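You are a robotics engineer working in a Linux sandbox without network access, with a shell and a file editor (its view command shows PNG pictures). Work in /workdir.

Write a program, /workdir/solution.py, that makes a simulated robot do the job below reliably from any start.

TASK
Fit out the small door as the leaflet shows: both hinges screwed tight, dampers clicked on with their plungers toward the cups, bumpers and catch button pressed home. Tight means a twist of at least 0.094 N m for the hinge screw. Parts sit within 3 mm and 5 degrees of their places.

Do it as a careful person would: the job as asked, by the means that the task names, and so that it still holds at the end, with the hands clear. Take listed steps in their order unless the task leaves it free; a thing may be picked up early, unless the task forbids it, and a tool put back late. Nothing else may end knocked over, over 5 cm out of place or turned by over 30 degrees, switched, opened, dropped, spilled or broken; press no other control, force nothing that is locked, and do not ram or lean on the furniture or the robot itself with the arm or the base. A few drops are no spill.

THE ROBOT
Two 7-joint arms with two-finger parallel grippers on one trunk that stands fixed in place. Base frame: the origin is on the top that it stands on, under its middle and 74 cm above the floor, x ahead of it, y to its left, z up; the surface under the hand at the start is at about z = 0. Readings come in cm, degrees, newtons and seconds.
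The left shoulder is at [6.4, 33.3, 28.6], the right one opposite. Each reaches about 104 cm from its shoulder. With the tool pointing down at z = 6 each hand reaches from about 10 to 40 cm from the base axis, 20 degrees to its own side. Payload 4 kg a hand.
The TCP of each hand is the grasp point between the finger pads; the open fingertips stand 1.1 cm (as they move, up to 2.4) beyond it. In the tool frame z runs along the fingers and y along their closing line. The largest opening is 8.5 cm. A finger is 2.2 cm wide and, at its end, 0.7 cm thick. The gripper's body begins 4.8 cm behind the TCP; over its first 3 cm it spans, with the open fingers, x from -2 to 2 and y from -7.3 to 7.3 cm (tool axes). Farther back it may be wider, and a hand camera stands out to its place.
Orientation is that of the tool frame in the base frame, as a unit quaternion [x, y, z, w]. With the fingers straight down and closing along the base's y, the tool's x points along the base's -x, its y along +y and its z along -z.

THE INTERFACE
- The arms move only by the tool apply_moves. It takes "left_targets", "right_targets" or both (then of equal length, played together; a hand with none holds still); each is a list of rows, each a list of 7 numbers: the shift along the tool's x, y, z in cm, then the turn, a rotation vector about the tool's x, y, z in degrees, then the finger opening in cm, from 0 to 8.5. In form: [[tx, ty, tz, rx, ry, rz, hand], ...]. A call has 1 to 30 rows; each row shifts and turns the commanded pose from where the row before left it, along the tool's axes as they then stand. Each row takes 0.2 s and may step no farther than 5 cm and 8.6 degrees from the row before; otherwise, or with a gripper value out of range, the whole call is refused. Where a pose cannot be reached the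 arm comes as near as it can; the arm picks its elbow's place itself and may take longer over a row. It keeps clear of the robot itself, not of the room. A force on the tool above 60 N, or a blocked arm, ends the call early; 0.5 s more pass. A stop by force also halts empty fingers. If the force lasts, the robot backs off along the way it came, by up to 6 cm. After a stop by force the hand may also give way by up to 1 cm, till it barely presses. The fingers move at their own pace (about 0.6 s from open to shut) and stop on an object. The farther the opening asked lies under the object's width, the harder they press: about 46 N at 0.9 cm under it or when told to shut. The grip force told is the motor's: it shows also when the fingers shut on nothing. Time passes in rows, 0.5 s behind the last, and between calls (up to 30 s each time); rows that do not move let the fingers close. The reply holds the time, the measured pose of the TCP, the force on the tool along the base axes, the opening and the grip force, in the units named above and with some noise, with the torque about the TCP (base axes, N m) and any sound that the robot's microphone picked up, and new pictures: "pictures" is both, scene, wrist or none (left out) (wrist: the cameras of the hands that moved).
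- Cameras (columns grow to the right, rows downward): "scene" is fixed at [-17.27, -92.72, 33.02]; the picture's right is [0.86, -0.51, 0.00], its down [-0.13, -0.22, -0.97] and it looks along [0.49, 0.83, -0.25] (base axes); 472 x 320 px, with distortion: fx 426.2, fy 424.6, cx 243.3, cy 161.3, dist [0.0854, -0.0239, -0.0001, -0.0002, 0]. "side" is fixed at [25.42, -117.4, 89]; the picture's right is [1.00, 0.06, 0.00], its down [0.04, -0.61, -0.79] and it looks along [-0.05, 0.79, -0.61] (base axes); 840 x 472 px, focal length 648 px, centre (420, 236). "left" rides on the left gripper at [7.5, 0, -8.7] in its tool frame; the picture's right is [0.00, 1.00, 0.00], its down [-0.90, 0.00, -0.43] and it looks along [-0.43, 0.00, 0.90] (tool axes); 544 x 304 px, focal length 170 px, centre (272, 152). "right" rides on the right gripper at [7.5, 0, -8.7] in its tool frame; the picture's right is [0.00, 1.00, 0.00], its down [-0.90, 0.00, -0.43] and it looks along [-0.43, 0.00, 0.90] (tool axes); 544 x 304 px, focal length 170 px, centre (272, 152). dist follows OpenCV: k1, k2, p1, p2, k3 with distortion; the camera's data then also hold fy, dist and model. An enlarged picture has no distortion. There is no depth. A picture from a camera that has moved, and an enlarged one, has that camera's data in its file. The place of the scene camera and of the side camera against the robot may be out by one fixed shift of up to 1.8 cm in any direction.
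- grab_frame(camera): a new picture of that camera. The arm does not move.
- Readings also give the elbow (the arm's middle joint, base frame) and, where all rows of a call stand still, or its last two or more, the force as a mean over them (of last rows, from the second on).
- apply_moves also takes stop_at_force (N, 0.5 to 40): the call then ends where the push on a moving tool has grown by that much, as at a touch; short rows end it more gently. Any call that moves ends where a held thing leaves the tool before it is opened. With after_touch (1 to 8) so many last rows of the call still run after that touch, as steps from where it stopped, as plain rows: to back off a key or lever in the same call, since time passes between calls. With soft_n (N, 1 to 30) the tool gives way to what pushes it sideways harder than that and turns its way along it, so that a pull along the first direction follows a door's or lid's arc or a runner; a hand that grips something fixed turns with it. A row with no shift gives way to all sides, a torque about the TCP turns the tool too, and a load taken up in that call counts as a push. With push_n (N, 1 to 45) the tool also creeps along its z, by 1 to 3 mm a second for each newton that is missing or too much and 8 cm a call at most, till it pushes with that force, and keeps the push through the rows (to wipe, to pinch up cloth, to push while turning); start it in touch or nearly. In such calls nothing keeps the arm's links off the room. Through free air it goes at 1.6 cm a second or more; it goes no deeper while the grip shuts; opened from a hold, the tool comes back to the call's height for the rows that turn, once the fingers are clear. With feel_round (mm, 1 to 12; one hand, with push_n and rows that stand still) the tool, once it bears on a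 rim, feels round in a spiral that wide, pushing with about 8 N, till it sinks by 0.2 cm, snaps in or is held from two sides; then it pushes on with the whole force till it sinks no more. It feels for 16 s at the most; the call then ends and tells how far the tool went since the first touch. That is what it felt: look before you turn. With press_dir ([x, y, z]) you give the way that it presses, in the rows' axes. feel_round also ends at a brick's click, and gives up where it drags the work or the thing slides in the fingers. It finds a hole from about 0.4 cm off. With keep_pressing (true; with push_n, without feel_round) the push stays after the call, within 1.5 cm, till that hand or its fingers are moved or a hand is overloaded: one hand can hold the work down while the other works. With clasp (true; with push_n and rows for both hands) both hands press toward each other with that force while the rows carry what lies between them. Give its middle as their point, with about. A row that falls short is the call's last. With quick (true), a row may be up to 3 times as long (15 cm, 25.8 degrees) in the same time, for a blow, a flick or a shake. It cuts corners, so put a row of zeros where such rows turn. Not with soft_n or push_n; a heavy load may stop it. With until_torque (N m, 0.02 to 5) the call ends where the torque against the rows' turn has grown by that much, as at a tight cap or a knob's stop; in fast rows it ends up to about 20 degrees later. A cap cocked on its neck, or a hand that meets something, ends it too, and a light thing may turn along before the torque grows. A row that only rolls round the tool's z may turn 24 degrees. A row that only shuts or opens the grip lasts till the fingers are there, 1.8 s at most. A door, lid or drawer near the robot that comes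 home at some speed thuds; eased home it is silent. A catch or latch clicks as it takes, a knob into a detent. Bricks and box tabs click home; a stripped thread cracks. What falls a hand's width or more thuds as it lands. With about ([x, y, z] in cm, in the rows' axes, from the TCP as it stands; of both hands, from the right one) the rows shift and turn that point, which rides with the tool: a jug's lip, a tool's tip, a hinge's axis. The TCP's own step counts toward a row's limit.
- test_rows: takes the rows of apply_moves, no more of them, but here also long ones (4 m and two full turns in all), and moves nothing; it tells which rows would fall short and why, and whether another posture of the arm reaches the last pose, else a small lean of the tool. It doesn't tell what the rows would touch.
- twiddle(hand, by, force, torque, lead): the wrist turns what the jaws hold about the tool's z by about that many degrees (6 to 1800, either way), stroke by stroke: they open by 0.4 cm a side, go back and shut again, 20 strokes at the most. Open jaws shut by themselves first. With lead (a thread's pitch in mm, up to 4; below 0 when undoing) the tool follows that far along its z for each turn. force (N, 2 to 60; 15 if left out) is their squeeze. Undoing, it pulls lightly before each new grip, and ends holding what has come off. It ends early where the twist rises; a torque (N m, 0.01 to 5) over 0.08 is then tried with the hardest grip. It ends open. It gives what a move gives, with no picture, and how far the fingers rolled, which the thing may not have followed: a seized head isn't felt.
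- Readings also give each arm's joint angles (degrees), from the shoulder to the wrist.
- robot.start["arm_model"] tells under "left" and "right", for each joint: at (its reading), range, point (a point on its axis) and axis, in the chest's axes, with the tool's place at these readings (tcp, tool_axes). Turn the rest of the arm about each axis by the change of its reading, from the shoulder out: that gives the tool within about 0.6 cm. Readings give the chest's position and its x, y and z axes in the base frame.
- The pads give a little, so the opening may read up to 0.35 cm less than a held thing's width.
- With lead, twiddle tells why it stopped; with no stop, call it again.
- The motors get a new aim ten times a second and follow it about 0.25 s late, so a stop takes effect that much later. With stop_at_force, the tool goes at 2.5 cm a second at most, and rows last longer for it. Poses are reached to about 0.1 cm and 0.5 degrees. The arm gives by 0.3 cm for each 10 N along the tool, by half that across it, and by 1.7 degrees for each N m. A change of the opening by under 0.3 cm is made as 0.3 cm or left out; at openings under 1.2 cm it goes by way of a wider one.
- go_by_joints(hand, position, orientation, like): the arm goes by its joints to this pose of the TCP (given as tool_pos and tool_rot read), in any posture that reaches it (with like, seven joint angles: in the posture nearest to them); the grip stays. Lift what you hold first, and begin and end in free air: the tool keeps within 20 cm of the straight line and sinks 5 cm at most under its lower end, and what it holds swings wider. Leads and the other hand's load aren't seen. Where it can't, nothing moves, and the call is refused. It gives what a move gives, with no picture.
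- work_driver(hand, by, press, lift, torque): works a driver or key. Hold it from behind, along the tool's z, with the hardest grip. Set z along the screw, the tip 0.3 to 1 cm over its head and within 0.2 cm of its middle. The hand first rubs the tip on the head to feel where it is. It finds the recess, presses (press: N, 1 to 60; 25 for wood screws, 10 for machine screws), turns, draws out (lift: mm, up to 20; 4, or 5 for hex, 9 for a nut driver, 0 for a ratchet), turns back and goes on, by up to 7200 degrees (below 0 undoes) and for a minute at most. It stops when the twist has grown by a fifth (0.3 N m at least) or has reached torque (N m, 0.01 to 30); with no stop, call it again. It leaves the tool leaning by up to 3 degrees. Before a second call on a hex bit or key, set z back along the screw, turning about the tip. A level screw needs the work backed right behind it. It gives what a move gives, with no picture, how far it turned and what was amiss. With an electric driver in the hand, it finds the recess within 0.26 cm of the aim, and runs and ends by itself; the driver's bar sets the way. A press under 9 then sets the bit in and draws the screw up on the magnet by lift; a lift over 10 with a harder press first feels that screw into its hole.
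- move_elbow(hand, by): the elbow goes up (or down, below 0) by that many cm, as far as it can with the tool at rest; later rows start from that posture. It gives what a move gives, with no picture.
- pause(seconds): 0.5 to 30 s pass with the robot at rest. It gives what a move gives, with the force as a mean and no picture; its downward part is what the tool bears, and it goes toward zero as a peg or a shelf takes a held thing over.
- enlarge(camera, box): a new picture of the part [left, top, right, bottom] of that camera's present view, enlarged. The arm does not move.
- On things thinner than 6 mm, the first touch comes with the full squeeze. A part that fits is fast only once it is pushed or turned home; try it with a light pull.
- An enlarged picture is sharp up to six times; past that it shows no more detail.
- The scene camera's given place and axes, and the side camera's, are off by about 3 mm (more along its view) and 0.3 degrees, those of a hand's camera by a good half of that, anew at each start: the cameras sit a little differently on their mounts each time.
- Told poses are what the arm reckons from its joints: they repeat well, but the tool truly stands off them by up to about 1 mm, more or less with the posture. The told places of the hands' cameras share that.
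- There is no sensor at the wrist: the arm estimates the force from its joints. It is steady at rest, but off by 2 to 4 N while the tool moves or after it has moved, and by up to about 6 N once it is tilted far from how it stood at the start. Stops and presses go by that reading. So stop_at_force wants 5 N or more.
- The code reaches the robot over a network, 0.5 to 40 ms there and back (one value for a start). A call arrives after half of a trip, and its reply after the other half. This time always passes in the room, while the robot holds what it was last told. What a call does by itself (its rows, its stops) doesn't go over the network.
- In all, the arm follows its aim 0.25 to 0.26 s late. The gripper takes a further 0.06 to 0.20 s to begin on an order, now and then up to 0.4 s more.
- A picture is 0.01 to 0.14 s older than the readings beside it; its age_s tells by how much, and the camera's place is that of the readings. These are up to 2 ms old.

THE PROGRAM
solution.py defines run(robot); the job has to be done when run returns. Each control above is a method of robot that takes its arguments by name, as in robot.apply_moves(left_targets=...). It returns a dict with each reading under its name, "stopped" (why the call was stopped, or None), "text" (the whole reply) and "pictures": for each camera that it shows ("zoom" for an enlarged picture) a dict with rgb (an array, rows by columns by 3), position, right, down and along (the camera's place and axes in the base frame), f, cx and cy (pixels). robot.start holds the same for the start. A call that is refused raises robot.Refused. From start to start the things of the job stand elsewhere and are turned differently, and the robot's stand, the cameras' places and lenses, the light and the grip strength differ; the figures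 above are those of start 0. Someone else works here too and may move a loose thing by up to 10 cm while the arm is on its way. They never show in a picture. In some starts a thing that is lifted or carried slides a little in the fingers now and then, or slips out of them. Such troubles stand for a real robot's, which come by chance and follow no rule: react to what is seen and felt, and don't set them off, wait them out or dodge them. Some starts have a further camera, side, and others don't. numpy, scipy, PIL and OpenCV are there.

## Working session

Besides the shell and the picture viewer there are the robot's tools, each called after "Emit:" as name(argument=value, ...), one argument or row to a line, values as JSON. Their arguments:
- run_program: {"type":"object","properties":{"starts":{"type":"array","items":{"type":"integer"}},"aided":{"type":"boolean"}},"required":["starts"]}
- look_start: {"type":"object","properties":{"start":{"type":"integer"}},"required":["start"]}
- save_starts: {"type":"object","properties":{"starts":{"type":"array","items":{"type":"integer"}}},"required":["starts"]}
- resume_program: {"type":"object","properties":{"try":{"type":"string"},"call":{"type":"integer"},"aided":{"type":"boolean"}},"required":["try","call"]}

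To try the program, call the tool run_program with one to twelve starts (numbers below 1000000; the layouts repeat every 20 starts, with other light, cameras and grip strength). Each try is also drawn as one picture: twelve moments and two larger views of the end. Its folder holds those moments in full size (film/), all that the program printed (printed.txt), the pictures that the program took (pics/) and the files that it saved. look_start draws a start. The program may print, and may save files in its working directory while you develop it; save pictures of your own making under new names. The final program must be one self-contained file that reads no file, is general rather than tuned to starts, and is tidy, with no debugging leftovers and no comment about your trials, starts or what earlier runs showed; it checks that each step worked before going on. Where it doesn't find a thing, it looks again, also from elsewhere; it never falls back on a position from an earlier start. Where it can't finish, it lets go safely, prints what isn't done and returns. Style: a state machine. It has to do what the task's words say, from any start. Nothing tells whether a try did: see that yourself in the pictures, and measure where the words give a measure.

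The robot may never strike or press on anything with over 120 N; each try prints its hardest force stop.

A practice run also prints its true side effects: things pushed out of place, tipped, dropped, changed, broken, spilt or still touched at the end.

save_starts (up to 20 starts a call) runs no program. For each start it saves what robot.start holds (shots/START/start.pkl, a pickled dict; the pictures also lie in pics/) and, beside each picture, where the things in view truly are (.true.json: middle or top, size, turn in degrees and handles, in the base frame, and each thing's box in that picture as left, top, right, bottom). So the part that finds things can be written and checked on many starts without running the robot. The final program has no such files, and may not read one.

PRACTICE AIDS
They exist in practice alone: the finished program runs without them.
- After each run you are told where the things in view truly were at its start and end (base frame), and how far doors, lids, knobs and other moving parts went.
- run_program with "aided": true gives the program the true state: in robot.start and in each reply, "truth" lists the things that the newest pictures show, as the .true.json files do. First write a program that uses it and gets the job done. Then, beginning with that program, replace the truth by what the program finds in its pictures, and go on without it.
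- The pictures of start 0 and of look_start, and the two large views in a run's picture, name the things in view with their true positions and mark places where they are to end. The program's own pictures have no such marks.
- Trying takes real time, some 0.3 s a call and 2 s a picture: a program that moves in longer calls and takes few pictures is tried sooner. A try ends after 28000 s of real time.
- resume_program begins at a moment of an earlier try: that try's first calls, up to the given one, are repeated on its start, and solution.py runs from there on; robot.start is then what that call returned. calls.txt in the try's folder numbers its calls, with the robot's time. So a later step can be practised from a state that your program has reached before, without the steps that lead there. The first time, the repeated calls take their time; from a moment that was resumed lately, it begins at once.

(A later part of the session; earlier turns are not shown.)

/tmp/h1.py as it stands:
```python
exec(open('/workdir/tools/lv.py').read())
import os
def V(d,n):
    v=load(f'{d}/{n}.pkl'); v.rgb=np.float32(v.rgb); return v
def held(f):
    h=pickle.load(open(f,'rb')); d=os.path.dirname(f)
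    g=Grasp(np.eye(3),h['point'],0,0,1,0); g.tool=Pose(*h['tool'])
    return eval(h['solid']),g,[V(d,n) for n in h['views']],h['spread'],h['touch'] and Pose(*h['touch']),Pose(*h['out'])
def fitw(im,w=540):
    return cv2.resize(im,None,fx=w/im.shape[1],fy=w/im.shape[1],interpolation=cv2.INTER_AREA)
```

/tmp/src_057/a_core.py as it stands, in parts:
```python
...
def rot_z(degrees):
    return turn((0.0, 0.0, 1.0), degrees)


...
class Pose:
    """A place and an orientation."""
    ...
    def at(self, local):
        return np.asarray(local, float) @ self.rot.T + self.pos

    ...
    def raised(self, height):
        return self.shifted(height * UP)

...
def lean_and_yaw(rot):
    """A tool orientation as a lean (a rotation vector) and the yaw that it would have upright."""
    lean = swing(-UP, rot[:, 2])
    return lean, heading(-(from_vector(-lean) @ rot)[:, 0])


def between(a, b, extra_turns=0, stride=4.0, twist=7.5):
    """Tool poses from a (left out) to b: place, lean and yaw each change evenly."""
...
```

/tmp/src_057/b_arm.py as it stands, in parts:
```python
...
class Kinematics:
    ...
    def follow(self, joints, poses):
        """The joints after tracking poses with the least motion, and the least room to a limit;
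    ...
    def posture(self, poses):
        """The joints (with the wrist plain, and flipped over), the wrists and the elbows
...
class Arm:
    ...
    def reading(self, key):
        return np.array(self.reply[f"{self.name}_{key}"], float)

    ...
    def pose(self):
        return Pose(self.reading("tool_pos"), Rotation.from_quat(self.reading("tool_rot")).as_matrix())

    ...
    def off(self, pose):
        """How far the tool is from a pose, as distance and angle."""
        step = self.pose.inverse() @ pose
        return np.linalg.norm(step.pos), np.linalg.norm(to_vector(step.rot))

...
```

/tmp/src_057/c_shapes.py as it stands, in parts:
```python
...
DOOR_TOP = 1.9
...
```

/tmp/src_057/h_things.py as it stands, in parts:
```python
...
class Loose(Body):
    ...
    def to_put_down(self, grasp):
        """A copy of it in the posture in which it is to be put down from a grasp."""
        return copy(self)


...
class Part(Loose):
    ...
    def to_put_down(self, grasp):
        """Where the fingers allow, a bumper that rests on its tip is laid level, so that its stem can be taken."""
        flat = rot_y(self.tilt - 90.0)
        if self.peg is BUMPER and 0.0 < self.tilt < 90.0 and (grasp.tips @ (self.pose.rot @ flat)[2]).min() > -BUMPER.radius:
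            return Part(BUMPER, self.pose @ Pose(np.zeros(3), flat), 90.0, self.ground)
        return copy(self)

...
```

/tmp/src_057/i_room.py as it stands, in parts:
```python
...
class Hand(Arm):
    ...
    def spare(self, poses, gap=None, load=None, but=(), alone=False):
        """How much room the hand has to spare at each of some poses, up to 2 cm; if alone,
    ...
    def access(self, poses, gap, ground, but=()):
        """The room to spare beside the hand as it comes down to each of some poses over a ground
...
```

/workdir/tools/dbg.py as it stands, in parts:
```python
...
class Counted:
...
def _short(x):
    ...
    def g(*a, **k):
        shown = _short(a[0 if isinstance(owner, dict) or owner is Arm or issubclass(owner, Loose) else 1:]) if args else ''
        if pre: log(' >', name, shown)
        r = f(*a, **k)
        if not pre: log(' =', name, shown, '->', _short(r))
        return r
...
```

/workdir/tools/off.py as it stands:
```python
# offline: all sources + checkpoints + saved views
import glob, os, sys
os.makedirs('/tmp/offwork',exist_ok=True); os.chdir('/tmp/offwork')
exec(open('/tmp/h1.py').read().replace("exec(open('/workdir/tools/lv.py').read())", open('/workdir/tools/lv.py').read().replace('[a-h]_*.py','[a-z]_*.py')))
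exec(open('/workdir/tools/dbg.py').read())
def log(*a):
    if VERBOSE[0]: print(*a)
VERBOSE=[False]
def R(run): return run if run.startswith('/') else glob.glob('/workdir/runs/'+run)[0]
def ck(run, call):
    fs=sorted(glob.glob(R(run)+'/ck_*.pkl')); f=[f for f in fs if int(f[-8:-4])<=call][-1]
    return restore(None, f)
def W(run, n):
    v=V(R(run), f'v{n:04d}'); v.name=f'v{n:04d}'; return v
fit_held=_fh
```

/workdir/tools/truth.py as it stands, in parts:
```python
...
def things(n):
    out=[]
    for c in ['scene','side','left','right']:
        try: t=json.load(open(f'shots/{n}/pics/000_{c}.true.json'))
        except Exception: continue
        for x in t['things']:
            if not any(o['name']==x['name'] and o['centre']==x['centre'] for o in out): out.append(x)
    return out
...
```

```bash
cd /workdir; grep "^\[3\(2[0-9]\|3[0-8]\) " runs/057_start3001/log.txt | grep -v "TROUBLE\|STATE RETR\|STATE PICK" | cut -c1-230 | head -14; cat > /tmp/r5.py <<'EOF'
exec(open('/workdir/tools/off.py').read())
import sys
for a in sys.argv[1:]:
    run,call,name=a.split(':')
    job=ck(run,int(call)); h=getattr(job,name)
    print(a,h.goal.pos,*lean_and_yaw(h.goal.rot),'J',h.joints,'elbow',h.reading('elbow'),'open',h.opening,h.gap,'held',_short(h.held),_short(h.grasp))
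    print('  posture',h.kin.posture([h.goal])[0][:,0].round().tolist(),'spare',h.spare([h.goal,h.goal.raised(2),h.goal.raised(5),h.goal.raised(13)],None,h.load))
    print('  trail',[(t.pos.round().tolist(),lean_and_yaw(t.rot)[0].round().tolist(),round(lean_and_yaw(t.rot)[1])) for t in h.trail])
    for up in (5,13,25):
        j,room=h.kin.follow(h.joints,between(h.goal,h.goal.raised(up))); print('  up',up,j.round(),round(room,1))
EOF
python3 /tmp/r5.py 057_start3001:320:right 057_start3001:338:right
```

```text
[320 436s]    lifted gap 0.88
[320 436s] STATE SET_DOWN screw 1 cpu 35
[335 455s]    feel right [31.94 -3.17  4.59] -> -0.07 | (3,-5,2;-2) (-11,-2,0;-2) (4,6,-0;0) (2,7,18;5) (-0,5,-1;-0)
[337 457s] STATE SEEK screw 1 cpu 37
[338 462s]   way right [31.96 -3.1   6.55] -> [ 26. -56.  33.] [ 0. -0.  0.] 135 None 0.5s
[338 462s]   way right [31.96 -3.1   6.55] -> [ 26. -56.  33.] [ 0. -0.  0.] 135 None 0.7s
[338 462s]   way right [31.96 -3.1   6.55] -> [ 26. -56.  33.] [ 0. -0.  0.] 135 None 0.5s
[338 462s]   way right [31.96 -3.1   6.55] -> [ 26. -56.  33.] [ 0. -0.  0.] 135 None 0.8s
[338 462s] STATE FIND screw 1 cpu 39
[338 462s]   way right [31.96 -3.1   6.55] -> [ 26. -56.  33.] [ 0. -0.  0.] 135 None 0.5s
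[338 462s]   way right [31.96 -3.1   6.55] -> [ 26. -56.  33.] [ 0. -0.  0.] 135 None 0.7s
[338 462s]   way right [31.96 -3.1   6.55] -> [ 26. -56.  33.] [ 0. -0.  0.] 135 None 0.5s
[338 462s]   way right [31.96 -3.1   6.55] -> [ 26. -56.  33.] [ 0. -0.  0.] 135 None 0.7s
[338 462s]   way right [31.96 -3.1   6.55] -> [ 26. -56.  33.] [ 0. -0.  0.] 135 None 0.5s
057_start3001:320:right [ 17.46 -44.56   4.7 ] [29.82 -3.28  0.  ] -96.27206599416246 J [-86.1  38.2 -21.4 136.4  -2.5  33.7 152.2] elbow [  7.2 -58.8  61.8] open 0.0 0.88 held screw80@[ 17.49 -44.23   0.48]y83.7t80.0 Mw0.9c0.5
  posture [[-70.0, 36.0, -0.0, 137.0, -22.0, 37.0, 175.0], [-70.0, 36.0, 0.0, 137.0, 158.0, -37.0, -5.0]] spare [1.96 2.   2.   2.  ]
  trail [([17.0, -30.0, 14.0], [-10.0, 17.0, 0.0], -150), ([20.0, -28.0, 24.0], [-10.0, 17.0, 0.0], -150), ([18.0, -48.0, 12.0], [45.0, -0.0, 0.0], -90), ([18.0, -42.0, 5.0], [45.0, 0.0, -0.0], -90), ([26.0, -56.0, 33.0], [-0.0, -0.0, 0.0], 135)]
  up 5 [-89.  29. -24. 134.  -5.  45. 153.] 9.5
  up 13 [-93.  16. -28. 129.  -9.  64. 155.] 9.8
  up 25 [-97.   2. -28. 115. -12.  90. 156.] 9.9
057_start3001:338:right [31.96 -3.1   6.55] [29.44 -3.34  0.  ] -96.28991492939605 J [ 19.1  33.3 -15.7 136.5  63.1 -16.4 -11.8] elbow [ 27.9  -25.98  63.81] open 1.8 1.75 held None None
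  posture [[31.0, 32.0, -0.0, 137.0, 72.0, -24.0, -22.0], [31.0, 32.0, 0.0, 137.0, -108.0, 24.0, 158.0]] spare [1.94 2.   2.   2.  ]
  trail [([26.0, -56.0, 33.0], [-0.0, -0.0, 0.0], 135), ([17.0, -45.0, 5.0], [30.0, -3.0, 0.0], -96), ([17.0, -45.0, 30.0], [30.0, -3.0, 0.0], -96), ([32.0, -3.0, 30.0], [30.0, -3.0, 0.0], -96), ([31.0, -8.0, 15.0], [30.0, -3.0, 0.0], -96)]
  up 5 [ -4.  33. -47. 135.  92.   1. -43.] -1.0
  up 13 [ 16.  11. -18. 128. 137. -29. -93.] -7.7
  up 25 [  19.   -1.  -12.  113.  150.  -52. -112.] -7.8
```

```bash
cd /workdir; for x in "3004 3698 3731" "3012 380 412" "3008 500 526"; do set -- $x; echo == $1; awk -v a=$2 -v b=$3 '{n=substr($1,2)+0; if (n>=a && n<=b) print}' runs/057_start$1/log.txt | grep -v "feel\| grip " | sed 's/  */ /g' | cut -c1-200 | awk '{k=$3 $4; c[k]++; if (c[k]<=3) print}' | head -16; done
```

```text
== 3004
[3698 4584s] TROUBLE the bumper did not come between the fingers
[3698 4584s] STATE SEEK bumper 2 cpu 498
[3709 4608s] = identify_small ((v3705 v3709) [ 27.59 -20.86 0. ] . (bumper)) -> bumper67@[ 28.14 -20.89 0.66]y87.2t67.0
[3709 4608s] STATE FIND bumper 2 cpu 501
[3709 4608s] STATE PICK bumper 2 cpu 501
[3709 4608s] > pick (left bumper67@[ 28.14 -20.89 0.66]y87.2t67.0 Mw1.1c5.6) lean [ 8. -10. 0.] yaw 1 spare [0.11]
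[3718 4638s] = refit (bumper67@[ 28.14 -20.89 0.66]y87.2t67.0 v3718 .) -> 0.74
[3727 4646s] lifted gap 0.72
[3727 4646s] STATE SET_DOWN bumper 2 cpu 508
[3727 4646s] TROUBLE there is no room to put the bumper down
[3727 4646s] STATE RETREAT bumper 2 cpu 508
[3730 4656s] STATE SET_DOWN bumper 2 cpu 508
[3730 4656s] TROUBLE there is no room to put the bumper down
[3730 4656s] STATE RETREAT bumper 2 cpu 508
[3730 4656s] STATE SET_DOWN bumper 2 cpu 508
[3730 4656s] TROUBLE there is no room to put the bumper down
== 3012
[380 451s] tugged True from [42.43 2.76 5.16] e [ 4.79 -2.32 12. ] F [-1.9 4.2 3.3] -> lag 22 dF 4.7
[383 454s] STATE PICK screw 2 cpu 39
[390 461s] > pick (right screw80@[ 21.74 -39.25 0.48]y-115.4t80.0 Mw0.9c0.5) lean [ 45. -21. 0.] yaw -115 spare [1.21]
[396 472s] = refit (screw80@[ 21.74 -39.25 0.48]y-115.4t80.0 v0396 .) -> 0.61
[407 482s] lifted gap 0.92
[407 482s] STATE SET_DOWN screw 2 cpu 39
[408 484s] way right [ 21.13 -40.24 4.26] -> [30.57 -2.27 5.68] [49.95 3.31 -0. ] -86 None 1.0s
[408 484s] way right [ 21.13 -40.24 4.26] -> [31.46 -1.66 5.68] [22.1 44.91 -0. ] -26 None 1.3s
[408 484s] way right [ 21.13 -40.24 4.26] -> [31.57 -1.11 5.68] [-3.31 49.95 0. ] 4 None 1.4s
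[408 484s] TROUBLE there is no room to put the screw down
[408 484s] STATE RETREAT screw 2 cpu 99
[411 523s] STATE SET_DOWN screw 2 cpu 99
== 3008
[500 611s] SHORT [19.76 -8.71 7.03] -> [ 16.95 -26.22 5.95] [ 0.23 10. -0. ] 178.7057551180856 [ 61. 37.1 -16.7 106.2 17.9 39. 96.1] 1 left hand would fall short: row 1 (row 1: joint 7 at its end (1 i
[500 611s] > pick (right screw80@[ 17.78 -39.79 0.48]y-118.5t80.0 Mw0.9c0.5) lean [ 44. -24. 0.] yaw -119 spare [2.]
[510 635s] = refit (screw80@[ 17.78 -39.79 0.48]y-118.5t80.0 v0510 .) -> 0.63
[521 645s] lifted gap 0.9
[521 645s] STATE SET_DOWN screw 2 cpu 48
[522 647s] way right [ 17.23 -40.72 4.22] -> [30.33 -1.08 5.66] [23.53 44.45 -0. ] -28 None 1.5s
[522 647s] way right [ 17.23 -40.72 4.22] -> [30.46 -0.51 5.66] [-1.85 50.26 0. ] 2 None 1.5s
[522 647s] way right [ 17.23 -40.72 4.22] -> [29.73 1.86 5.66] [23.53 44.45 -0. ] -28 None 1.5s
[522 647s] TROUBLE there is no room to put the screw down
[522 647s] STATE RETREAT screw 2 cpu 97
[524 681s] stopped apply_moves stopped in row 16 (right hand): the held thing left the tool; the commanded pose is now the measured one
[524 681s] heard: thud
[524 681s] HELD right [ 17.23 -40.72 4.22] -> [ 26. -56. 33.] at [ 20.5 -46.54 15. ] [ 21.07 158.92] stopped in row 16 (right hand): the held thing left the tool; the commanded pose is now the measure
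[524 681s] TROUBLE the screw slipped out of the fingers
[524 681s] STATE SEEK screw 2 cpu 97
```

```bash
cd /workdir; cat > /tmp/r6.py <<'EOF'
exec(open('/workdir/tools/off.py').read())
job=ck('057_start3004',3727); h=job.left; g=h.grasp
thing, door = h.held.to_put_down(g), job.things["door"].pose
print(_short(h.held),_short(thing),g.opening,g.width,[_short(l) for l in job.room.loose])
height = thing.pose.pos[2] - thing.pose.at(thing.whole.corners)[:, 2].min()
for extra in (0,0.1,0.2,0.4):
    rests=[Pose(door.at((0,1,height+extra)), rot_z(yaw) @ thing.pose.rot) for yaw in range(0,360,30)]
    print(extra,h.access([r@g.tool for r in rests],g.opening,DOOR_TOP), (rests[0].at(g.tips)[:,2].min()-1.9).round(2))
EOF
python3 /tmp/r6.py; W=200 tools/lq 057_start3004 470 3730 | grep -v "SHORT\|^f\|refit\|fit_seated\| held" | cut -c1-175 | awk '{k=$2 $3; if ($2=="STATE" && ($3=="PICK"||$3=="FIND"||$3=="SEEK")) next; print}' | head -120
```

```text
bumper67@[ 27.83 -21.13   0.66]y87.3t67.0 bumper90@[ 27.83 -21.13   0.66]y-99.9t90.0 1.95 0.72 ['catch button180@[ 29.76 -29.88   0.35]y179.9t0.0']
0 [-1. -1. -1. -1. -1. -1. -1. -1. -1. -1. -1. -1.] 0.53
0.1 [-1. -1. -1. -1. -1. -1. -1. -1. -1. -1. -1. -1.] 0.63
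0.2 [ 2.  2.  2.  2.  2.  2.  2. -1. -1. -1. -1. -1.] 0.73
0.4 [ 2.  2.  2.  2.  2.  2.  2. -1. -1. -1. -1. -1.] 0.93
477 grip left 0.0 [ 0.6 -1.1 1.9]
478 TROUBLE the screw did not come between the fingers
486 = identify_small ([33.66 2.88 1.9 ] . (screw)) -> screw80@[34.01 1.29 2.38]y55.1t80.0
491 > pick (left screw80@[34.01 1.29 2.38]y55.1t80.0 Pw0.5c0.9) lean [-0. -0. 0.] yaw -125 spare [2.]
506 STATE PASS_OVER screw 2
516 = fit_offered (screw80@[34.1 1.4 2.38]y55.1t80.0 [33.03 4.09 11.01]y84.8t34.7 .) -> ([33.19 4.12 11.05]y84.6t35.0 0.31)
529 STATE FIT screw 2
569 tugged False from [31.13 14.59 5.38] e [-7.76 21.33 13. ] F [-0.6 -0.2 1.9] -> lag 1 dF 0.6
573 tugged False from [30.99 14.77 5.39] e [-9.71 16.29 14. ] F [-1.6 -0.5 2.9] -> lag 8 dF 1.0
577 tugged False from [31.19 14.43 5.37] e [-7.79 16.85 12. ] F [0.7 1.3 0.9] -> lag 5 dF 1.5
581 tugged False from [30.88 14.93 5.38] e [-14.68 20.78 13. ] F [ 0. -0.9 1.2] -> lag 7 dF 2.0
585 tugged False from [31.01 14.71 5.37] e [-13.73 21.81 12. ] F [-0.8 -0.3 0.6] -> lag 5 dF 2.1
588 TROUBLE the screw does not take hold
588 STATE FIT screw 2
656 TROUBLE the right hand can't get to the place of screw 2
656 STATE RETREAT screw 2
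659 STATE SET_DOWN screw 2
660 TROUBLE the screw slipped out of the fingers
none2.44,1.9 none13.8,1.9 none17.4,1.9 none14.5,1.9 709 = identify_small ([16.3 11.92 1.9 ] . (screw)) -> screw80@[16.71 12.04 2.38]y177.2t80.0
713 > pick (left screw80@[ 18.15 -33.12 0.48]y-10.7t80.0 Pw0.5c0.9) lean [ 0. -0. 0.] yaw 169 spare [0.05]
729 STATE PASS_OVER screw 2
733 TROUBLE the screw slipped out of the fingers
741 = identify_small ([29.74 -3.02 1.9 ] . (screw)) -> screw80@[30.1 -3.38 2.38]y-120.5t80.0
745 > pick (right screw80@[30.1 -3.38 2.38]y-120.5t80.0 Pw0.5c-0.1) lean [-0. -0. 0.] yaw -121 spare [2.]
762 STATE PASS_OVER screw 2
772 = fit_offered (screw80@[30.21 -3.08 2.38]y-120.5t80.0 [33. 4.01 10.99]y-66.5t64.8 .) -> ([32.97 3.76 10.87]y-66.9t64.1 0.29)
785 STATE FIT screw 2
825 STATE CLEAR_AWAY screw 3
825 > pick (left screw80@[16.71 12.04 2.38]y177.2t80.0 Mw0.9c2.9) lean [ 8. 0. -0.] yaw 0 spare [0.07]
830 TROUBLE the screw is not where it was
none12.12,1.9 none15.53,1.9 none16.72,1.9 none11.67,1.9 none-0.28,1.9 none12.34,1.9 none-2.95,1.9 none16.96,1.9 none13.89,1.9 none11.83,1.9 none15.52,1.9 none12.36,1.9 none14.
1164 > pick (right screw80@[ 45.79 -10.68 0.48]y-75.7t80.0 Mw1.8c2.5) lean [-0. -5. 0.] yaw 0 spare [0.35]
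1184 TROUBLE the screw did not come between the fingers
none45.78,-11.48 none-3.76,1.9 none-1.59,1.9 none-3.75,1.9 none0.05,0. none-3.13,1.9 none-1.56,1.9 none14.19,1.9 none-3.14,1.9 none17.41,1.9 none16.21,1.9 none17.38,1.9 none12
1651 > pick (right screw180@[ 29.61 -63.09 0.27]y-180.0 Pw0.5c0.0) lean [-30. 5. 0.] yaw 80 spare [2.]
1665 TROUBLE the screw did not come between the fingers
none29.69,-63.01 none29.6,-63.1 none21.88,-67.39 none29.4,-63.12 1719 HELD right [ 44.37 -58.36 26.23] -> [ 63.45 -57.74 12.66] at [ 61.92 -57.84 13.41] [1.7 3.97] None [ -29.
1720 stopped apply_moves stopped in row 1 (right hand): the arm was blocked (hand on something outside); the commanded pose is now the measured one
1720 HELD right [ 61.92 -57.84 13.41] -> [ 63.45 -57.74 12.66] at [ 61.17 -57.53 14.16] [2.73 2.6 ] stopped in row 1 (right hand): the arm was blocked (hand on something outsi
1720 STATE RETREAT screw 3
1722 HELD right [ 61.17 -57.53 14.16] -> [ 26. -56. 33.] at [ 26.55 -56.16 34.25] [1.37 1.67] None [-71.6 1.7 -24.7 98.4 1.9 81.3 1.6] [ 2.5 -1.6 -1. ]
1725 > pick (right screw80@[ 14.25 -34.57 0.48]y107.4t80.0 Mw0.9c3.3) lean [35. 20. -0.] yaw 120 spare [0.71]
1742 STATE SET_DOWN screw 3
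1769 = identify_small ([32.58 3.66 1.9 ] . (screw screw)) -> screw80@[32.59 3. 2.38]y110.2t80.0
none17.01,1.9 1790 = identify_small ([16.52 11.86 1.9 ] . (screw)) -> screw80@[15.03 12.38 2.38]y-20.9t80.0
1790 STATE CLEAR_AWAY screw 3
1790 > pick (left screw80@[15.03 12.38 2.38]y-20.9t80.0 Mw1.8c3.7) lean [ 4. 7. -0.] yaw -120 spare [0.19]
1796 TROUBLE the screw is not where it was
1804 = identify_small ([15.6 12.33 1.9 ] . (screw)) -> screw80@[14.85 12.07 2.38]y-0.3t80.0
1804 STATE CLEAR_AWAY screw 3
1804 STATE NUDGE screw 3
1804 > nudge (screw80@[14.85 12.07 2.38]y-0.3t80.0 left [13.33 11.27 4.73]y169.1t150.0 [ 5.8 -1.55 0. ])
1805 grip left 0.0 [-2.7 -1.6 -0.4]
none10.52,1.9 none16.86,1.9 1850 = identify_small ([14.61 11.77 1.9 ] . (screw)) -> screw80@[14.41 11.9 2.38]y-172.2t80.0
1850 > pick (left screw80@[32.59 3. 2.38]y110.2t80.0 Pw0.5c-0.1) lean [-0. -0. 0.] yaw 110 spare [2.]
1867 STATE PASS_OVER screw 3
1878 = fit_offered (screw80@[32.64 2.94 2.38]y110.9t80.0 [32.95 3.95 11.06]y120.2t65.1 .) -> ([33. 4.17 11.05]y120.2t64.5 0.26)
1891 STATE FIT screw 3
1933 STATE CLEAR_AWAY screw 4
1933 STATE NUDGE screw 4
1933 > nudge (screw80@[14.41 11.9 2.38]y-172.2t80.0 left [16.11 9.95 4.73]y55.9t150.0 [-2.17 1.25 0. ])
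1937 grip left 0.0 [ 2.4 -2.3 0.7]
1955 = fit_standing (. [13.79 12.79 3.35]y96.5 v1955) -> ([13.9 12.49 3.35]y96.5 0.16)
1955 = dropped_in (screw 4) -> False
none13.05,1.9 none15.53,1.9 none1.8,1.9 none11.6,1.9 none12.13,1.9 none14.22,1.9 none15.51,1.9 none4.06,1.9 none11.6,1.9 none14.21,1.9 none17.51,1.9 none-3.09,1.9 none-4.73,1.
2493 HELD right [ 50.19 -52.31 26.24] -> [ 63.51 -57.62 12.66] at [ 61.36 -56.76 14.76] [3.13 0.28] stopped in row 5 (right hand): the force on the tool passed its limit at 60
2493 STATE RETREAT screw 4
none-4.97,1.9 none-4.97,1.9 none0.32,1.9 none-3.08,1.9 none-4.62,1.9 none-1.2,1.9 none3.59,0. none-5.46,1.9 none0.91,0. none-6.32,1.9 none-1.52,1.9 none-3.07,1.9 none25.75,-25
2898 > pick (left screw80@[ 46.18 -11.04 0.48]y-89.8t80.0 Mw1.8c3.5) lean [-0. 0. 0.] yaw 0 spare [0.32]
2907 TROUBLE the screw is not where it was
2918 = identify_small ([ 45.86 -12.05 0. ] . (screw)) -> screw80@[ 46.17 -11.05 0.48]y-89.3t80.0
2918 STATE NUDGE screw 4
2918 > nudge (screw80@[ 46.17 -11.05 0.48]y-89.3t80.0 left [45.49 -8.98 2.68]y165.4t170.0 [-1.55 -5.8 0. ])
2922 grip left 0.0 [ 0.5 -1.2 0.4]
none44.63,-17.59 none-3.94,1.9 2975 = identify_small ([ 45.69 -15.69 0. ] . (screw)) -> screw80@[ 45.49 -15.67 0.48]y-32.9t80.0
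2975 > pick (right screw80@[ 45.49 -15.67 0.48]y-32.9t80.0 Mw0.9c0.3) lean [ 0. -0. 0.] yaw -33 spare [0.29]
2990 STATE SET_DOWN screw 4
3014 = identify_small ([33.49 2.26 1.9 ] . (screw)) -> screw80@[32.87 2.48 2.38]y-31.8t80.0
3014 > pick (right screw80@[32.87 2.48 2.38]y-31.8t80.0 Pw0.5c-0.1) lean [ 0. -0. 0.] yaw -32 spare [2.]
3033 grip right 0.0 [3.3 0.4 2.3]
3034 TROUBLE the screw did not come between the fingers
3045 = identify_small ([33.54 2.28 1.9 ] . (screw)) -> screw80@[33.49 3.29 2.38]y-54.9t80.0
3045 > pick (left screw80@[33.49 3.29 2.38]y-54.9t80.0 Pw0.5c0.9) lean [ 0. -0. 0.] yaw 125 spare [2.]
3063 STATE PASS_OVER screw 4
3073 = fit_offered (screw80@[33.54 3.2 2.38]y-55.4t80.0 [32.97 3.94 10.96]y80.4t50.1 .) -> ([33.17 3.96 11.04]y81.5t49.2 0.34)
3086 STATE FIT screw 4
3132 STATE TAKE_DRIVER screw 1
3132 > pick (right screwdriver@[ 34.8 -20.2 22.6]y176.6 Fw4.2c0.0) lean [ 0. -0. 0.] yaw -93 spare [2.]
3147 STATE DRIVE screw 1
3164 = find_bit (v3164 [ 0. 0.06 19.79]) -> [ 0.04 0.16 19.79]
3169 = fit_standing (. [35.42 15.74 3.35]y97.1 v3169) -> ([35.41 15.69 3.35]y97.0 0.17)
3181 STATE DRIVE screw 2
3198 = find_bit (v3198 [ 0.04 0.16 19.77]) -> [ 0.02 0.1 19.77]
3203 = fit_standing (. [30.65 15.16 3.35]y96.6 v3203) -> ([30.66 15.11 3.35]y96.6 0.19)
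3215 STATE DRIVE screw 3
3231 = find_bit (v3231 [ 0.02 0.1 19.75]) -> [ 0.02 0.06 19.75]
3236 = fit_standing (. [18.57 13.68 3.35]y98.0 v3236) -> ([18.55 13.58 3.35]y98.0 0.27)
3248 STATE DRIVE screw 4
3264 = find_bit (v3264 [ 0.02 0.06 19.77]) -> [ 0. 0.04 19.77]
3269 = fit_standing (. [13.78 13. 3.35]y97.6 v3269) -> ([13.75 12.96 3.35]y97.7 0.21)
3282 STATE RETURN_DRIVER damper 1
3307 > pick (left damper@[20.47 27.56 4.65]y3.9t0.3 Fw2.2c0.1) lean [-1. 20. 0.] yaw -176 spare [2.]
3323 STATE FIT damper 1
3361 grip left 0.0 [ 0. -0.8 -3.1]
3376 > pick (left damper@[19.86 36.14 4.67]y4.3 Fw2.2c0.2) lean [-2. 30. 0.] yaw -176 spare [2.]
3390 STATE FIT damper 2
3440 grip right 0.0 [ 2.4 -0.1 -1.6]
3458 > pick (left bumper90@[ 13.71 -14.97 0.6 ]y2.0t90.0 Mw1.2c0.0) lean [-0. 10. 0.] yaw 2 spare [0.59]
3476 STATE SET_DOWN bumper 1
3498 = identify_small ([33.36 2.54 1.9 ] . (bumper)) -> bumper90@[32.75 2.7 2.5 ]y2.0t90.0
3498 > pick (left bumper90@[32.75 2.7 2.5 ]y2.0t90.0 Pw0.5c-0.0) lean [ 0. -0. 0.] yaw 2 spare [2.]
3512 STATE PASS_OVER bumper 1
3522 = fit_offered (bumper90@[32.69 2.72 2.5 ]y2.0t90.0 [33.06 4.01 10.99]y85.5t35.1 .) -> ([33.14 4.18 10.92]y84.9t36.0 0.39)
3534 STATE FIT bumper 1
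3622 STATE PRESS bumper 1
3623 grip right 0.0 [ 1.4 -0.4 -2.4]
3639 > pick (left bumper90@[ 27.96 -21.3 0.6 ]y100.4t90.0 Mw1.7c4.3) lean [ -0. -15. 0.] yaw 0 spare [0.16]
3648 TROUBLE the bumper is not where it was
3660 = identify_small ([ 27.67 -20.52 0. ] . (bumper)) -> bumper90@[ 27.98 -21.33 0.6 ]y100.1t90.0
3660 > pick (left bumper90@[ 27.98 -21.33 0.6 ]y100.1t90.0 Mw1.7c4.4) lean [ -0. -15. 0.] yaw 0 spare [0.14]
```

```bash
cd /workdir; ls; wc -l src/*.py; ls tools; ls tries 2>/dev/null | tail -5
```

```text
pics
runs
shots
solution.py
src
start0
tools
view
   149 src/a_core.py
   246 src/b_arm.py
   185 src/c_shapes.py
   169 src/d_eye.py
    95 src/e_door.py
   149 src/f_fit.py
   137 src/g_find.py
   149 src/h_pegs.py
   231 src/h_things.py
   300 src/i_room.py
   110 src/j_survey.py
    99 src/j_track.py
   251 src/k_handle.py
   259 src/l_fit.py
    92 src/l_screw.py
    60 src/l_sweep.py
   222 src/m_job.py
  2903 total
ba.py
base.py
dbg.py
e1.py
e10.py
e11.py
e12.py
e13.py
e14.py
e15.py
e16.py
e17.py
e18.py
e19.py
e2.py
e20.py
e21.py
e22.py
e23.py
e24.py
e25.py
e3.py
e4.py
e5.py
e6.py
e7.py
e8.py
e9.py
ed.py
grid.py
lg
load.py
lq
lv.py
meas.py
mk
mock.py
off.py
res.py
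resume.txt
rs
sm
truth.py
undef.py
```

```bash
cd /workdir; cat src/i_room.py
```

```text
# ----------------------------------------------------------------------------- keeping clear

TABLE = Solid([(span(150.0), span(150.0), (-10.0, 0.0))], step=100.0)
UNKNOWN = Solid([((12.0, 80.0), span(80.0), (0.0, 27.0))], step=100.0)
COLUMN = Solid([(span(4.8), span(2.0), (0.0, 33.0)), (span(2.0), span(4.8), (0.0, 33.0))], step=100.0)
POLE = Solid([(span(4.5), span(4.5), (0.0, 90.0)), (span(6.6), span(6.6), (0.0, 6.0))], step=100.0)
DRIVER_ZONE = Solid([(span(2.15), span(2.15), (-13.4, 0.0)), (span(3.8), span(0.5), (-12.3, -11.3)),
                     (span(1.0), span(1.0), (-15.6, -13.4))], step=100.0)
HAND_DRIVER_ZONE = Solid([(span(1.8), span(1.8), (-12.6, 0.2))], step=100.0)
DRIVER_BLOCKS = [(span(2.1), span(2.1), (-13.4, 0.0)), (span(4.3), span(0.6), (-12.5, -11.0)),
                 (span(0.9), span(0.9), (-17.0, -13.4)), (span(0.3), span(0.3), (-DRIVER_LENGTH, -17.0))]
DRIVER_IN_HAND, DRIVER_BODY = Solid(DRIVER_BLOCKS, step=100.0), Solid(DRIVER_BLOCKS[:3], step=100.0)
WRIST = Solid([(span(a * radius), span(b * radius), zs) for radius, zs in ((4.1, (-10.5, -7.0)), (4.6, (-35.0, -10.5)))
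               for a, b in ((1.0, 0.41), (0.41, 1.0), (0.74, 0.74))]
              + [((3.8, 10.4), span(2.2), (-12.5, -8.1)), ((4.6, 7.5), span(4.6), (-21.0, -14.0))], step=100.0)
TOUCHING = -0.12          # the room to spare where a pad just touches something


def boxes_of(bodies):
    """The middles, axes and half sizes of the boxes round the blocks of some bodies."""
    return (np.vstack([body.pose.at(body.solid.middles) for body in bodies]),
            np.vstack([[body.pose.rot] * len(body.solid.middles) for body in bodies]),
            np.vstack([body.solid.halves for body in bodies]))


def limbs(starts, ends, radius):
    """Boxes round the links of an arm."""
    along = unit(ends - starts)
    side = unit(np.cross(along, (0.01, 0.0, 1.0)))
    halves = np.full(starts.shape, radius)
    halves[:, 0] += np.linalg.norm(ends - starts, axis=1) / 2
    return (starts + ends) / 2, np.stack([along, side, np.cross(along, side)], axis=2), halves


def gaps(ours, theirs, enough):
    """For each of our boxes, the gap to the nearest of theirs, exact only where it is less than enough."""
    offset = theirs[0][None] - ours[0][:, None]
    outside = np.abs(np.einsum("nmi,mij->nmj", offset, theirs[1])) - theirs[2]
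    near, other = np.nonzero(outside.max(2) - np.linalg.norm(ours[2], axis=1)[:, None] < enough)
    a, b = ours[1][near].transpose(0, 2, 1), theirs[1][other].transpose(0, 2, 1)
    axes = np.concatenate([a, b, unit(np.cross(a[:, :, None], b[:, None] + 1e-4).reshape(-1, 9, 3))], axis=1)
    apart = (np.abs(axes @ offset[near, other, :, None]) - np.abs(axes @ ours[1][near]) @ ours[2][near, :, None]
             - np.abs(axes @ theirs[1][other]) @ theirs[2][other, :, None])
    least = np.full(len(ours[0]), float(enough))
    np.minimum.at(least, near, apart.max(axis=(1, 2), initial=-np.inf))
    return least


class Room:
    """What is known of the things on the table."""

    def __init__(self, shoulders):
        self.fixed = [Body(TABLE, Pose(np.zeros(3))), Body(POLE, Pose(np.zeros(3)))]
        self.fixed += [Body(COLUMN, Pose(np.r_[at[:2], 0.0], rot_z(yaw))) for at in shoulders for yaw in (0, 45)]
        self.things = {}
        self.loose = []

    def named(self, *beginnings):
        return [body for name, body in self.things.items() if name.startswith(beginnings)]

    @property
    def grounds(self):
        return self.named("door", "screw board", "hinge board")

    @property
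    def fittings(self):
        """All but the grounds and the loose things."""
        return self.fixed[1:] + [body for body in self.things.values() if body not in self.grounds]

    def forget(self, thing):
        self.loose[:] = [other for other in self.loose if other is not thing]
        for name in [name for name, other in self.things.items() if other is thing]:
            del self.things[name]

    def bodies(self, but=()):
        return [body for body in self.fixed + list(self.things.values()) + self.loose if body not in but]

    def up_to(self, height):
        """The table and the grounds that are no higher than some height."""
        return [body for body in self.fixed[:1] + self.grounds if body.pose.pos[2] < height + 0.1]


def hover(pose):
    """Where the tool waits, and looks, before it comes down to a pose."""
    return pose.backed(2.0).raised(1.3)


class Hand(Arm):
    """An arm that plans its ways round the things in the room, and uses its camera."""

    def __init__(self, robot, name):
        super().__init__(robot, name)
        self.eye = Eye(self)
        self.room = self.other = self.held = self.grasp = None
        self.trail = []       # the poses that it last came by
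        self.side = np.sign(self.kin.shoulder[1])
        self.home = Pose([26.0, 56.0 * self.side, 33.0], aim(180.0 + 45.0 * self.side))
        self.hub = Pose([32.0, 14.0 * self.side, 36.0], aim(180.0))

    @property
    def load(self):
        """What the hand holds, in the tool frame."""
        return self.held and Body(self.held.whole, self.grasp.tool.inverse())

    def check_load(self):
        if self.held and self.gap < max(0.2, self.grasp.width - 0.8):
            thing, self.held, self.grasp = self.held, None, None
            raise Lost(thing, self.pose.pos, "slipped out of the fingers")

    def outline(self, poses, gap, load):
        """The boxes round the hand, its load and its forearm at some poses, and the gap each should keep."""
        pos, rot = np.array([pose.pos for pose in poses]), np.array([pose.rot for pose in poses])
        own = [Body(fingers(round(gap, 1)), Pose(np.zeros(3))), Body(WRIST, Pose(np.zeros(3)))]
        middles, axes, halves = boxes_of(own + ([load] if load else []))
        _, wrist, elbow = self.kin.posture(poses)
        hand = (pos[:, None] + middles @ rot.transpose(0, 2, 1), rot[:, None] @ axes, np.tile(halves, (len(pos), 1, 1)))
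        boxes = [np.concatenate([part, limb[:, None]], axis=1) for part, limb in zip(hand, limbs(wrist, elbow, 4.6))]
        margins = np.r_[0.02 + 0.035 * np.abs(2.4 - middles[:, 2]), 1.5]
        return [part.reshape(-1, *part.shape[2:]) for part in boxes], margins

    def spare(self, poses, gap=None, load=None, but=(), alone=False):
        """How much room the hand has to spare at each of some poses, up to 2 cm; if alone,
        once the other hand is parked."""
        other = self.other
        elbow = other.kin.posture([other.home])[2] if alone else other.reading("elbow")[None]
        things = [boxes_of(self.room.bodies(but)), limbs(other.kin.shoulder[None], elbow, 5.0),
                  other.outline([other.home if alone else other.goal], other.gap, other.load)[0]]
        boxes, margins = self.outline(poses, self.opening if gap is None else gap, load)
        least = gaps(boxes, [np.concatenate(column) for column in zip(*things)], 4.0)
        return np.minimum((least.reshape(len(poses), -1) - margins).min(1), 2.0)

    def access(self, poses, gap, ground, but=()):
        """The room to spare beside the hand as it comes down to each of some poses over a ground
        of some height; -1 where it can't."""
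        spare = np.full(len(poses), -1.0)
        fine = np.nonzero(self.kin.reaches(poses) & self.kin.reaches([hover(pose) for pose in poses]))[0]
        if len(fine):
            fine = fine[self.spare([poses[k].raised(0.2) for k in fine], gap, None, but, True) > TOUCHING]
        if len(fine):
            path = [step for k in fine for step in (poses[k], poses[k].raised(1.0), hover(poses[k]))]
            spare[fine] = self.spare(path, gap, None, [*but, *self.room.up_to(ground)], True).reshape(-1, 3).min(1)
        return spare

    def allowed(self, poses):
        """Whether the robot would let the hand take some poses; near an arm's foot it is asked."""
        for pose in poses:
            if any(np.linalg.norm((pose.pos - column.pose.pos)[:2]) < 13.0 for column in self.room.fixed[2:]):
                self.other.park()
                verdict = self.rehearse([pose])
                if "no clear posture" in verdict and ("robot's body" in verdict or "other arm" in verdict):
                    return False
        return True

    def view_cost(self, pose, points):
        """How badly the camera sees some points from a tool pose."""
        eye = pose.at(CAMERA.pos)
        hidden = np.any([body.hides(eye, points) for body in self.room.fittings + self.room.grounds], axis=0).mean()
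        return 6.0 * hidden + 0.06 * max(0.0, np.linalg.norm(swing(UP, eye - points.mean(0))) - 30.0)

    def strain(self, poses):
        """How near to their limits some poses take the joints; 100 where they are out of easy reach."""
        joints = self.kin.posture(poses)[0]
        strain = np.sum((joints[..., 3:] / (141.0, 163.0, 110.0, 163.0)) ** 4, axis=-1) + [[0.0], [0.5]]
        return np.where(self.kin.reaches(poses), np.where(self.kin.easy(joints), strain, 100.0).min(0), 100.0)

    def effort(self, a, b):
        return np.linalg.norm(b.pos - a.pos) / 4.0 + np.linalg.norm(to_vector(b.rot @ a.rot.T)) / 8.0

    def leg(self, a, b, joints, flipped, spares, loose):
        """The poses from a to b (none where both are high enough to go by the joints) and the joints
        at the end; None where the way is barred. It needs some room to spare at each end, and
        unless loose, the elbow has to stay up."""
        long_load = self.load is not None and self.load.solid is DRIVER_IN_HAND
        if min(a.pos[2], b.pos[2]) > 29.0 and not long_load:
            postures = self.kin.posture([b])[0][:, 0][::-1 if flipped else 1]
            easy = postures[self.kin.easy(postures)]
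            if self.kin.reaches([b])[0] and (easy[0, 5] * joints[5] > 0.0 or min(a.pos[2], b.pos[2]) > 35.0):
                return [], easy[0]
        leg = None if flipped else self.kin.lead(joints, a, b, loose)
        if leg is None or (abs(leg[1][2]) > max(40.0, abs(joints[2]) + 10.0) and not (long_load or loose)):
            return None
        close = [pose for p, q in zip([a] + leg[0], leg[0]) for pose in between(p, q, 0, 2.0, 4.0)]
        away = np.linalg.norm([[pose.pos - end.pos for end in (a, b)] for pose in close], axis=2)
        wanted = np.where(away < 9.0, spares, np.maximum(spares, 0.3)).min(1)
        return leg if np.all(self.spare(close, max(self.opening, self.gap), self.load) > wanted) else None

    def way_to(self, goal, loose):
        """The legs (poses, joints at the end, end) that lead to a goal through free air, or None."""
        nodes = [self.goal, goal, self.hub]
        for end in nodes[:2]:
            upright = aim(lean_and_yaw(end.rot)[1])
            nodes += [Pose(np.r_[end.pos[:2], height], upright) for height in (20.0, 31.0, 44.0)]
            nodes += [end.raised(5.0), end.raised(13.0), end.backed(9.0).raised(1.0),
                      end.raised(max(30.0 - end.pos[2], 2.0))]
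        nodes += self.trail * loose + [end.raised(max(36.0 - end.pos[2], 3.0)) for end in nodes[:2]]
        wanted = np.full(len(nodes), 0.2 if loose else 0.8)
        wanted[:2] = np.minimum(self.spare(nodes[:2], max(self.opening, self.gap), self.load) - 0.15, wanted[:2])
        queue, done, count = [(0.0, 0, 0.0, 0, 0, [], self.joints)], set(), 0
        while queue and wanted[1] > TOUCHING - 0.3:
            _, _, cost, last, index, legs, joints = heapq.heappop(queue)
            if index in done:
                continue
            if index != last:
                leg = self.leg(nodes[last], nodes[index], joints, index == len(nodes) - 1, wanted[[last, index]], loose)
                if leg is None or (index == 1 and not self.kin.comfortable(leg[1])):
                    continue
                legs, joints = legs + [(*leg, nodes[index])], leg[1]
            if index == 1:
                return legs
            done.add(index)
            for k in set(range(len(nodes))) - done:
                total, count = cost + 2.0 + self.effort(nodes[index], nodes[k]), count + 1
                heapq.heappush(queue, (total + self.effort(nodes[k], goal), count, total, index, k, legs, joints))
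        return None

    def travel(self, goal, loose=False):
        """Goes to a goal; tells whether there was a way."""
        if self.effort(self.goal, goal) < 0.2:
            return self.line(goal)
        self.raise_elbow()
        legs = self.way_to(goal, loose)
        if legs:
            self.trail = (self.trail + [self.goal] + [end for _, _, end in legs[:-1]])[-5:]
        for by_rows, stage in groupby(legs or [], key=lambda leg: bool(leg[0])):
            stage = list(stage)
            poses = [pose for leg in stage for pose in leg[0]]
            if not by_rows:
                (_, joints, end), at_hub = stage[-1], self.kin.posture([self.hub])[0][0, 0]
                arrived = (self.swing_to(end, joints) or (self.swing_to(self.hub, at_hub) and self.swing_to(end, joints))
                           or self.swing_in_stages(end, joints))
                self.check_load()
                if not arrived:
                    return False
            elif "short" in self.rehearse(poses):
                return False
            elif not (self.fly(poses) or (self.off(poses[-1])[0] < 2.0 and self.line(poses[-1]))):
                self.check_load()
                raise Stuck(f"the {self.name} arm was held up on its way")
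        return legs is not None

    def go(self, goal):
        if not (self.travel(goal) or self.travel(goal, True)):
            raise Stuck(f"the {self.name} arm finds no way")

    def move(self, goal, stride=0.5):
        """A short straight move close to things."""
        if not self.line(goal, stride, stop_at_force=12.0):
            raise Failed(f"the {self.name} hand met something")

    def park(self):
        if self.off(self.home)[0] > 2.0:
            self.go(self.home)

    def stations(self, point, distance, lean=0.0, unlike=None):
        """Poses to see a point from, best first. The line of sight should lean so much from
        the vertical, and differ from that of an earlier view."""
        poses = [Eye.station(point, distance + more, aim(yaw, pitch), above) for yaw in range(0, 360, 30)
                 for pitch, above in ((0, 22), (0, 5), (-20, 22), (-45, 22), (20, 22), (20, 5)) for more in (0, 7, 16)]
        poses = [pose for pose, fine in zip(poses, self.kin.reaches(poses)) if fine]
        poses = [pose for pose, spare in zip(poses, self.spare(poses) if poses else ()) if spare > 1.0]
        around = point + np.vstack([ring(0.0, 0.0, 0.0, 0.7, 6)[0], 0.5 * UP])
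        hiders = self.room.fittings + self.room.grounds
        options = []
        for pose, strain in zip(poses, self.strain(poses) if poses else ()):
            eye = pose.at(CAMERA.pos)
            line = unit(eye - point)
            cost = 3.0 * strain + 0.5 * self.effort(self.goal, pose) + 0.4 * abs(np.degrees(np.arccos(line[2])) - lean)
            cost += 0.9 * (np.linalg.norm(eye - point) - distance) + 1.5 * max(0.0, 10.0 - pose.pos[0])
            cost += 8.0 * np.any([body.hides(eye, around) for body in hiders], axis=0).sum()
            if unlike is not None:
                cost += 0.8 * max(0.0, 50.0 - np.linalg.norm(swing(line, unit(unlike.camera.pos - point))))
            options.append((cost, pose))
        return [pose for cost, pose in sorted(options, key=lambda option: option[0]) if cost < 60.0]

    def look(self, points, margin=0.0, density=0.0):
        self.rest()
        return self.eye.look(points, margin, density)

    def peek(self, pose, points, heights):
        """Goes to a place above a pose from where neither hand nor load hides some points."""
        poses = [pose.raised(height).shifted(aside * level(way)) for height in heights
                 for aside, way in [(0.0, 0), *product((1.2, 2.5, 4.0, 6.0), range(0, 360, 45))]]
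        own = [Body(fingers(round(self.gap, 1)), Pose(np.zeros(3)))] + ([self.load] if self.held else [])
        costs = 3.0 * np.maximum(0.6 - self.spare(poses, self.gap, self.load), 0.0) + 9.0 * ~self.kin.reaches(poses)
        for k, station in enumerate(poses):
            hidden = [body.hides(CAMERA.pos, station.local(points)) for body in own]
            hidden += [body.hides(station.at(CAMERA.pos), points) for body in self.room.fittings]
            costs[k] += 6.0 * np.any(hidden, axis=0).mean() + 0.1 * np.linalg.norm(station.pos - pose.pos)
        if not any(self.travel(poses[k], loose) for loose in (False, True) for k in np.argsort(costs)[:6]):
            raise Stuck(f"the {self.name} arm finds no place to look from")

    def look_at(self, point, distance, margin, lean=0.0, unlike=None, density=0.0):
        """Goes where a point can be seen well, and looks; None where there is no such place."""
        self.other.park()
        for station in self.stations(np.asarray(point, float), distance, lean, unlike)[:8]:
            if self.travel(station):
                return self.look(point, margin, density)
        return None
```

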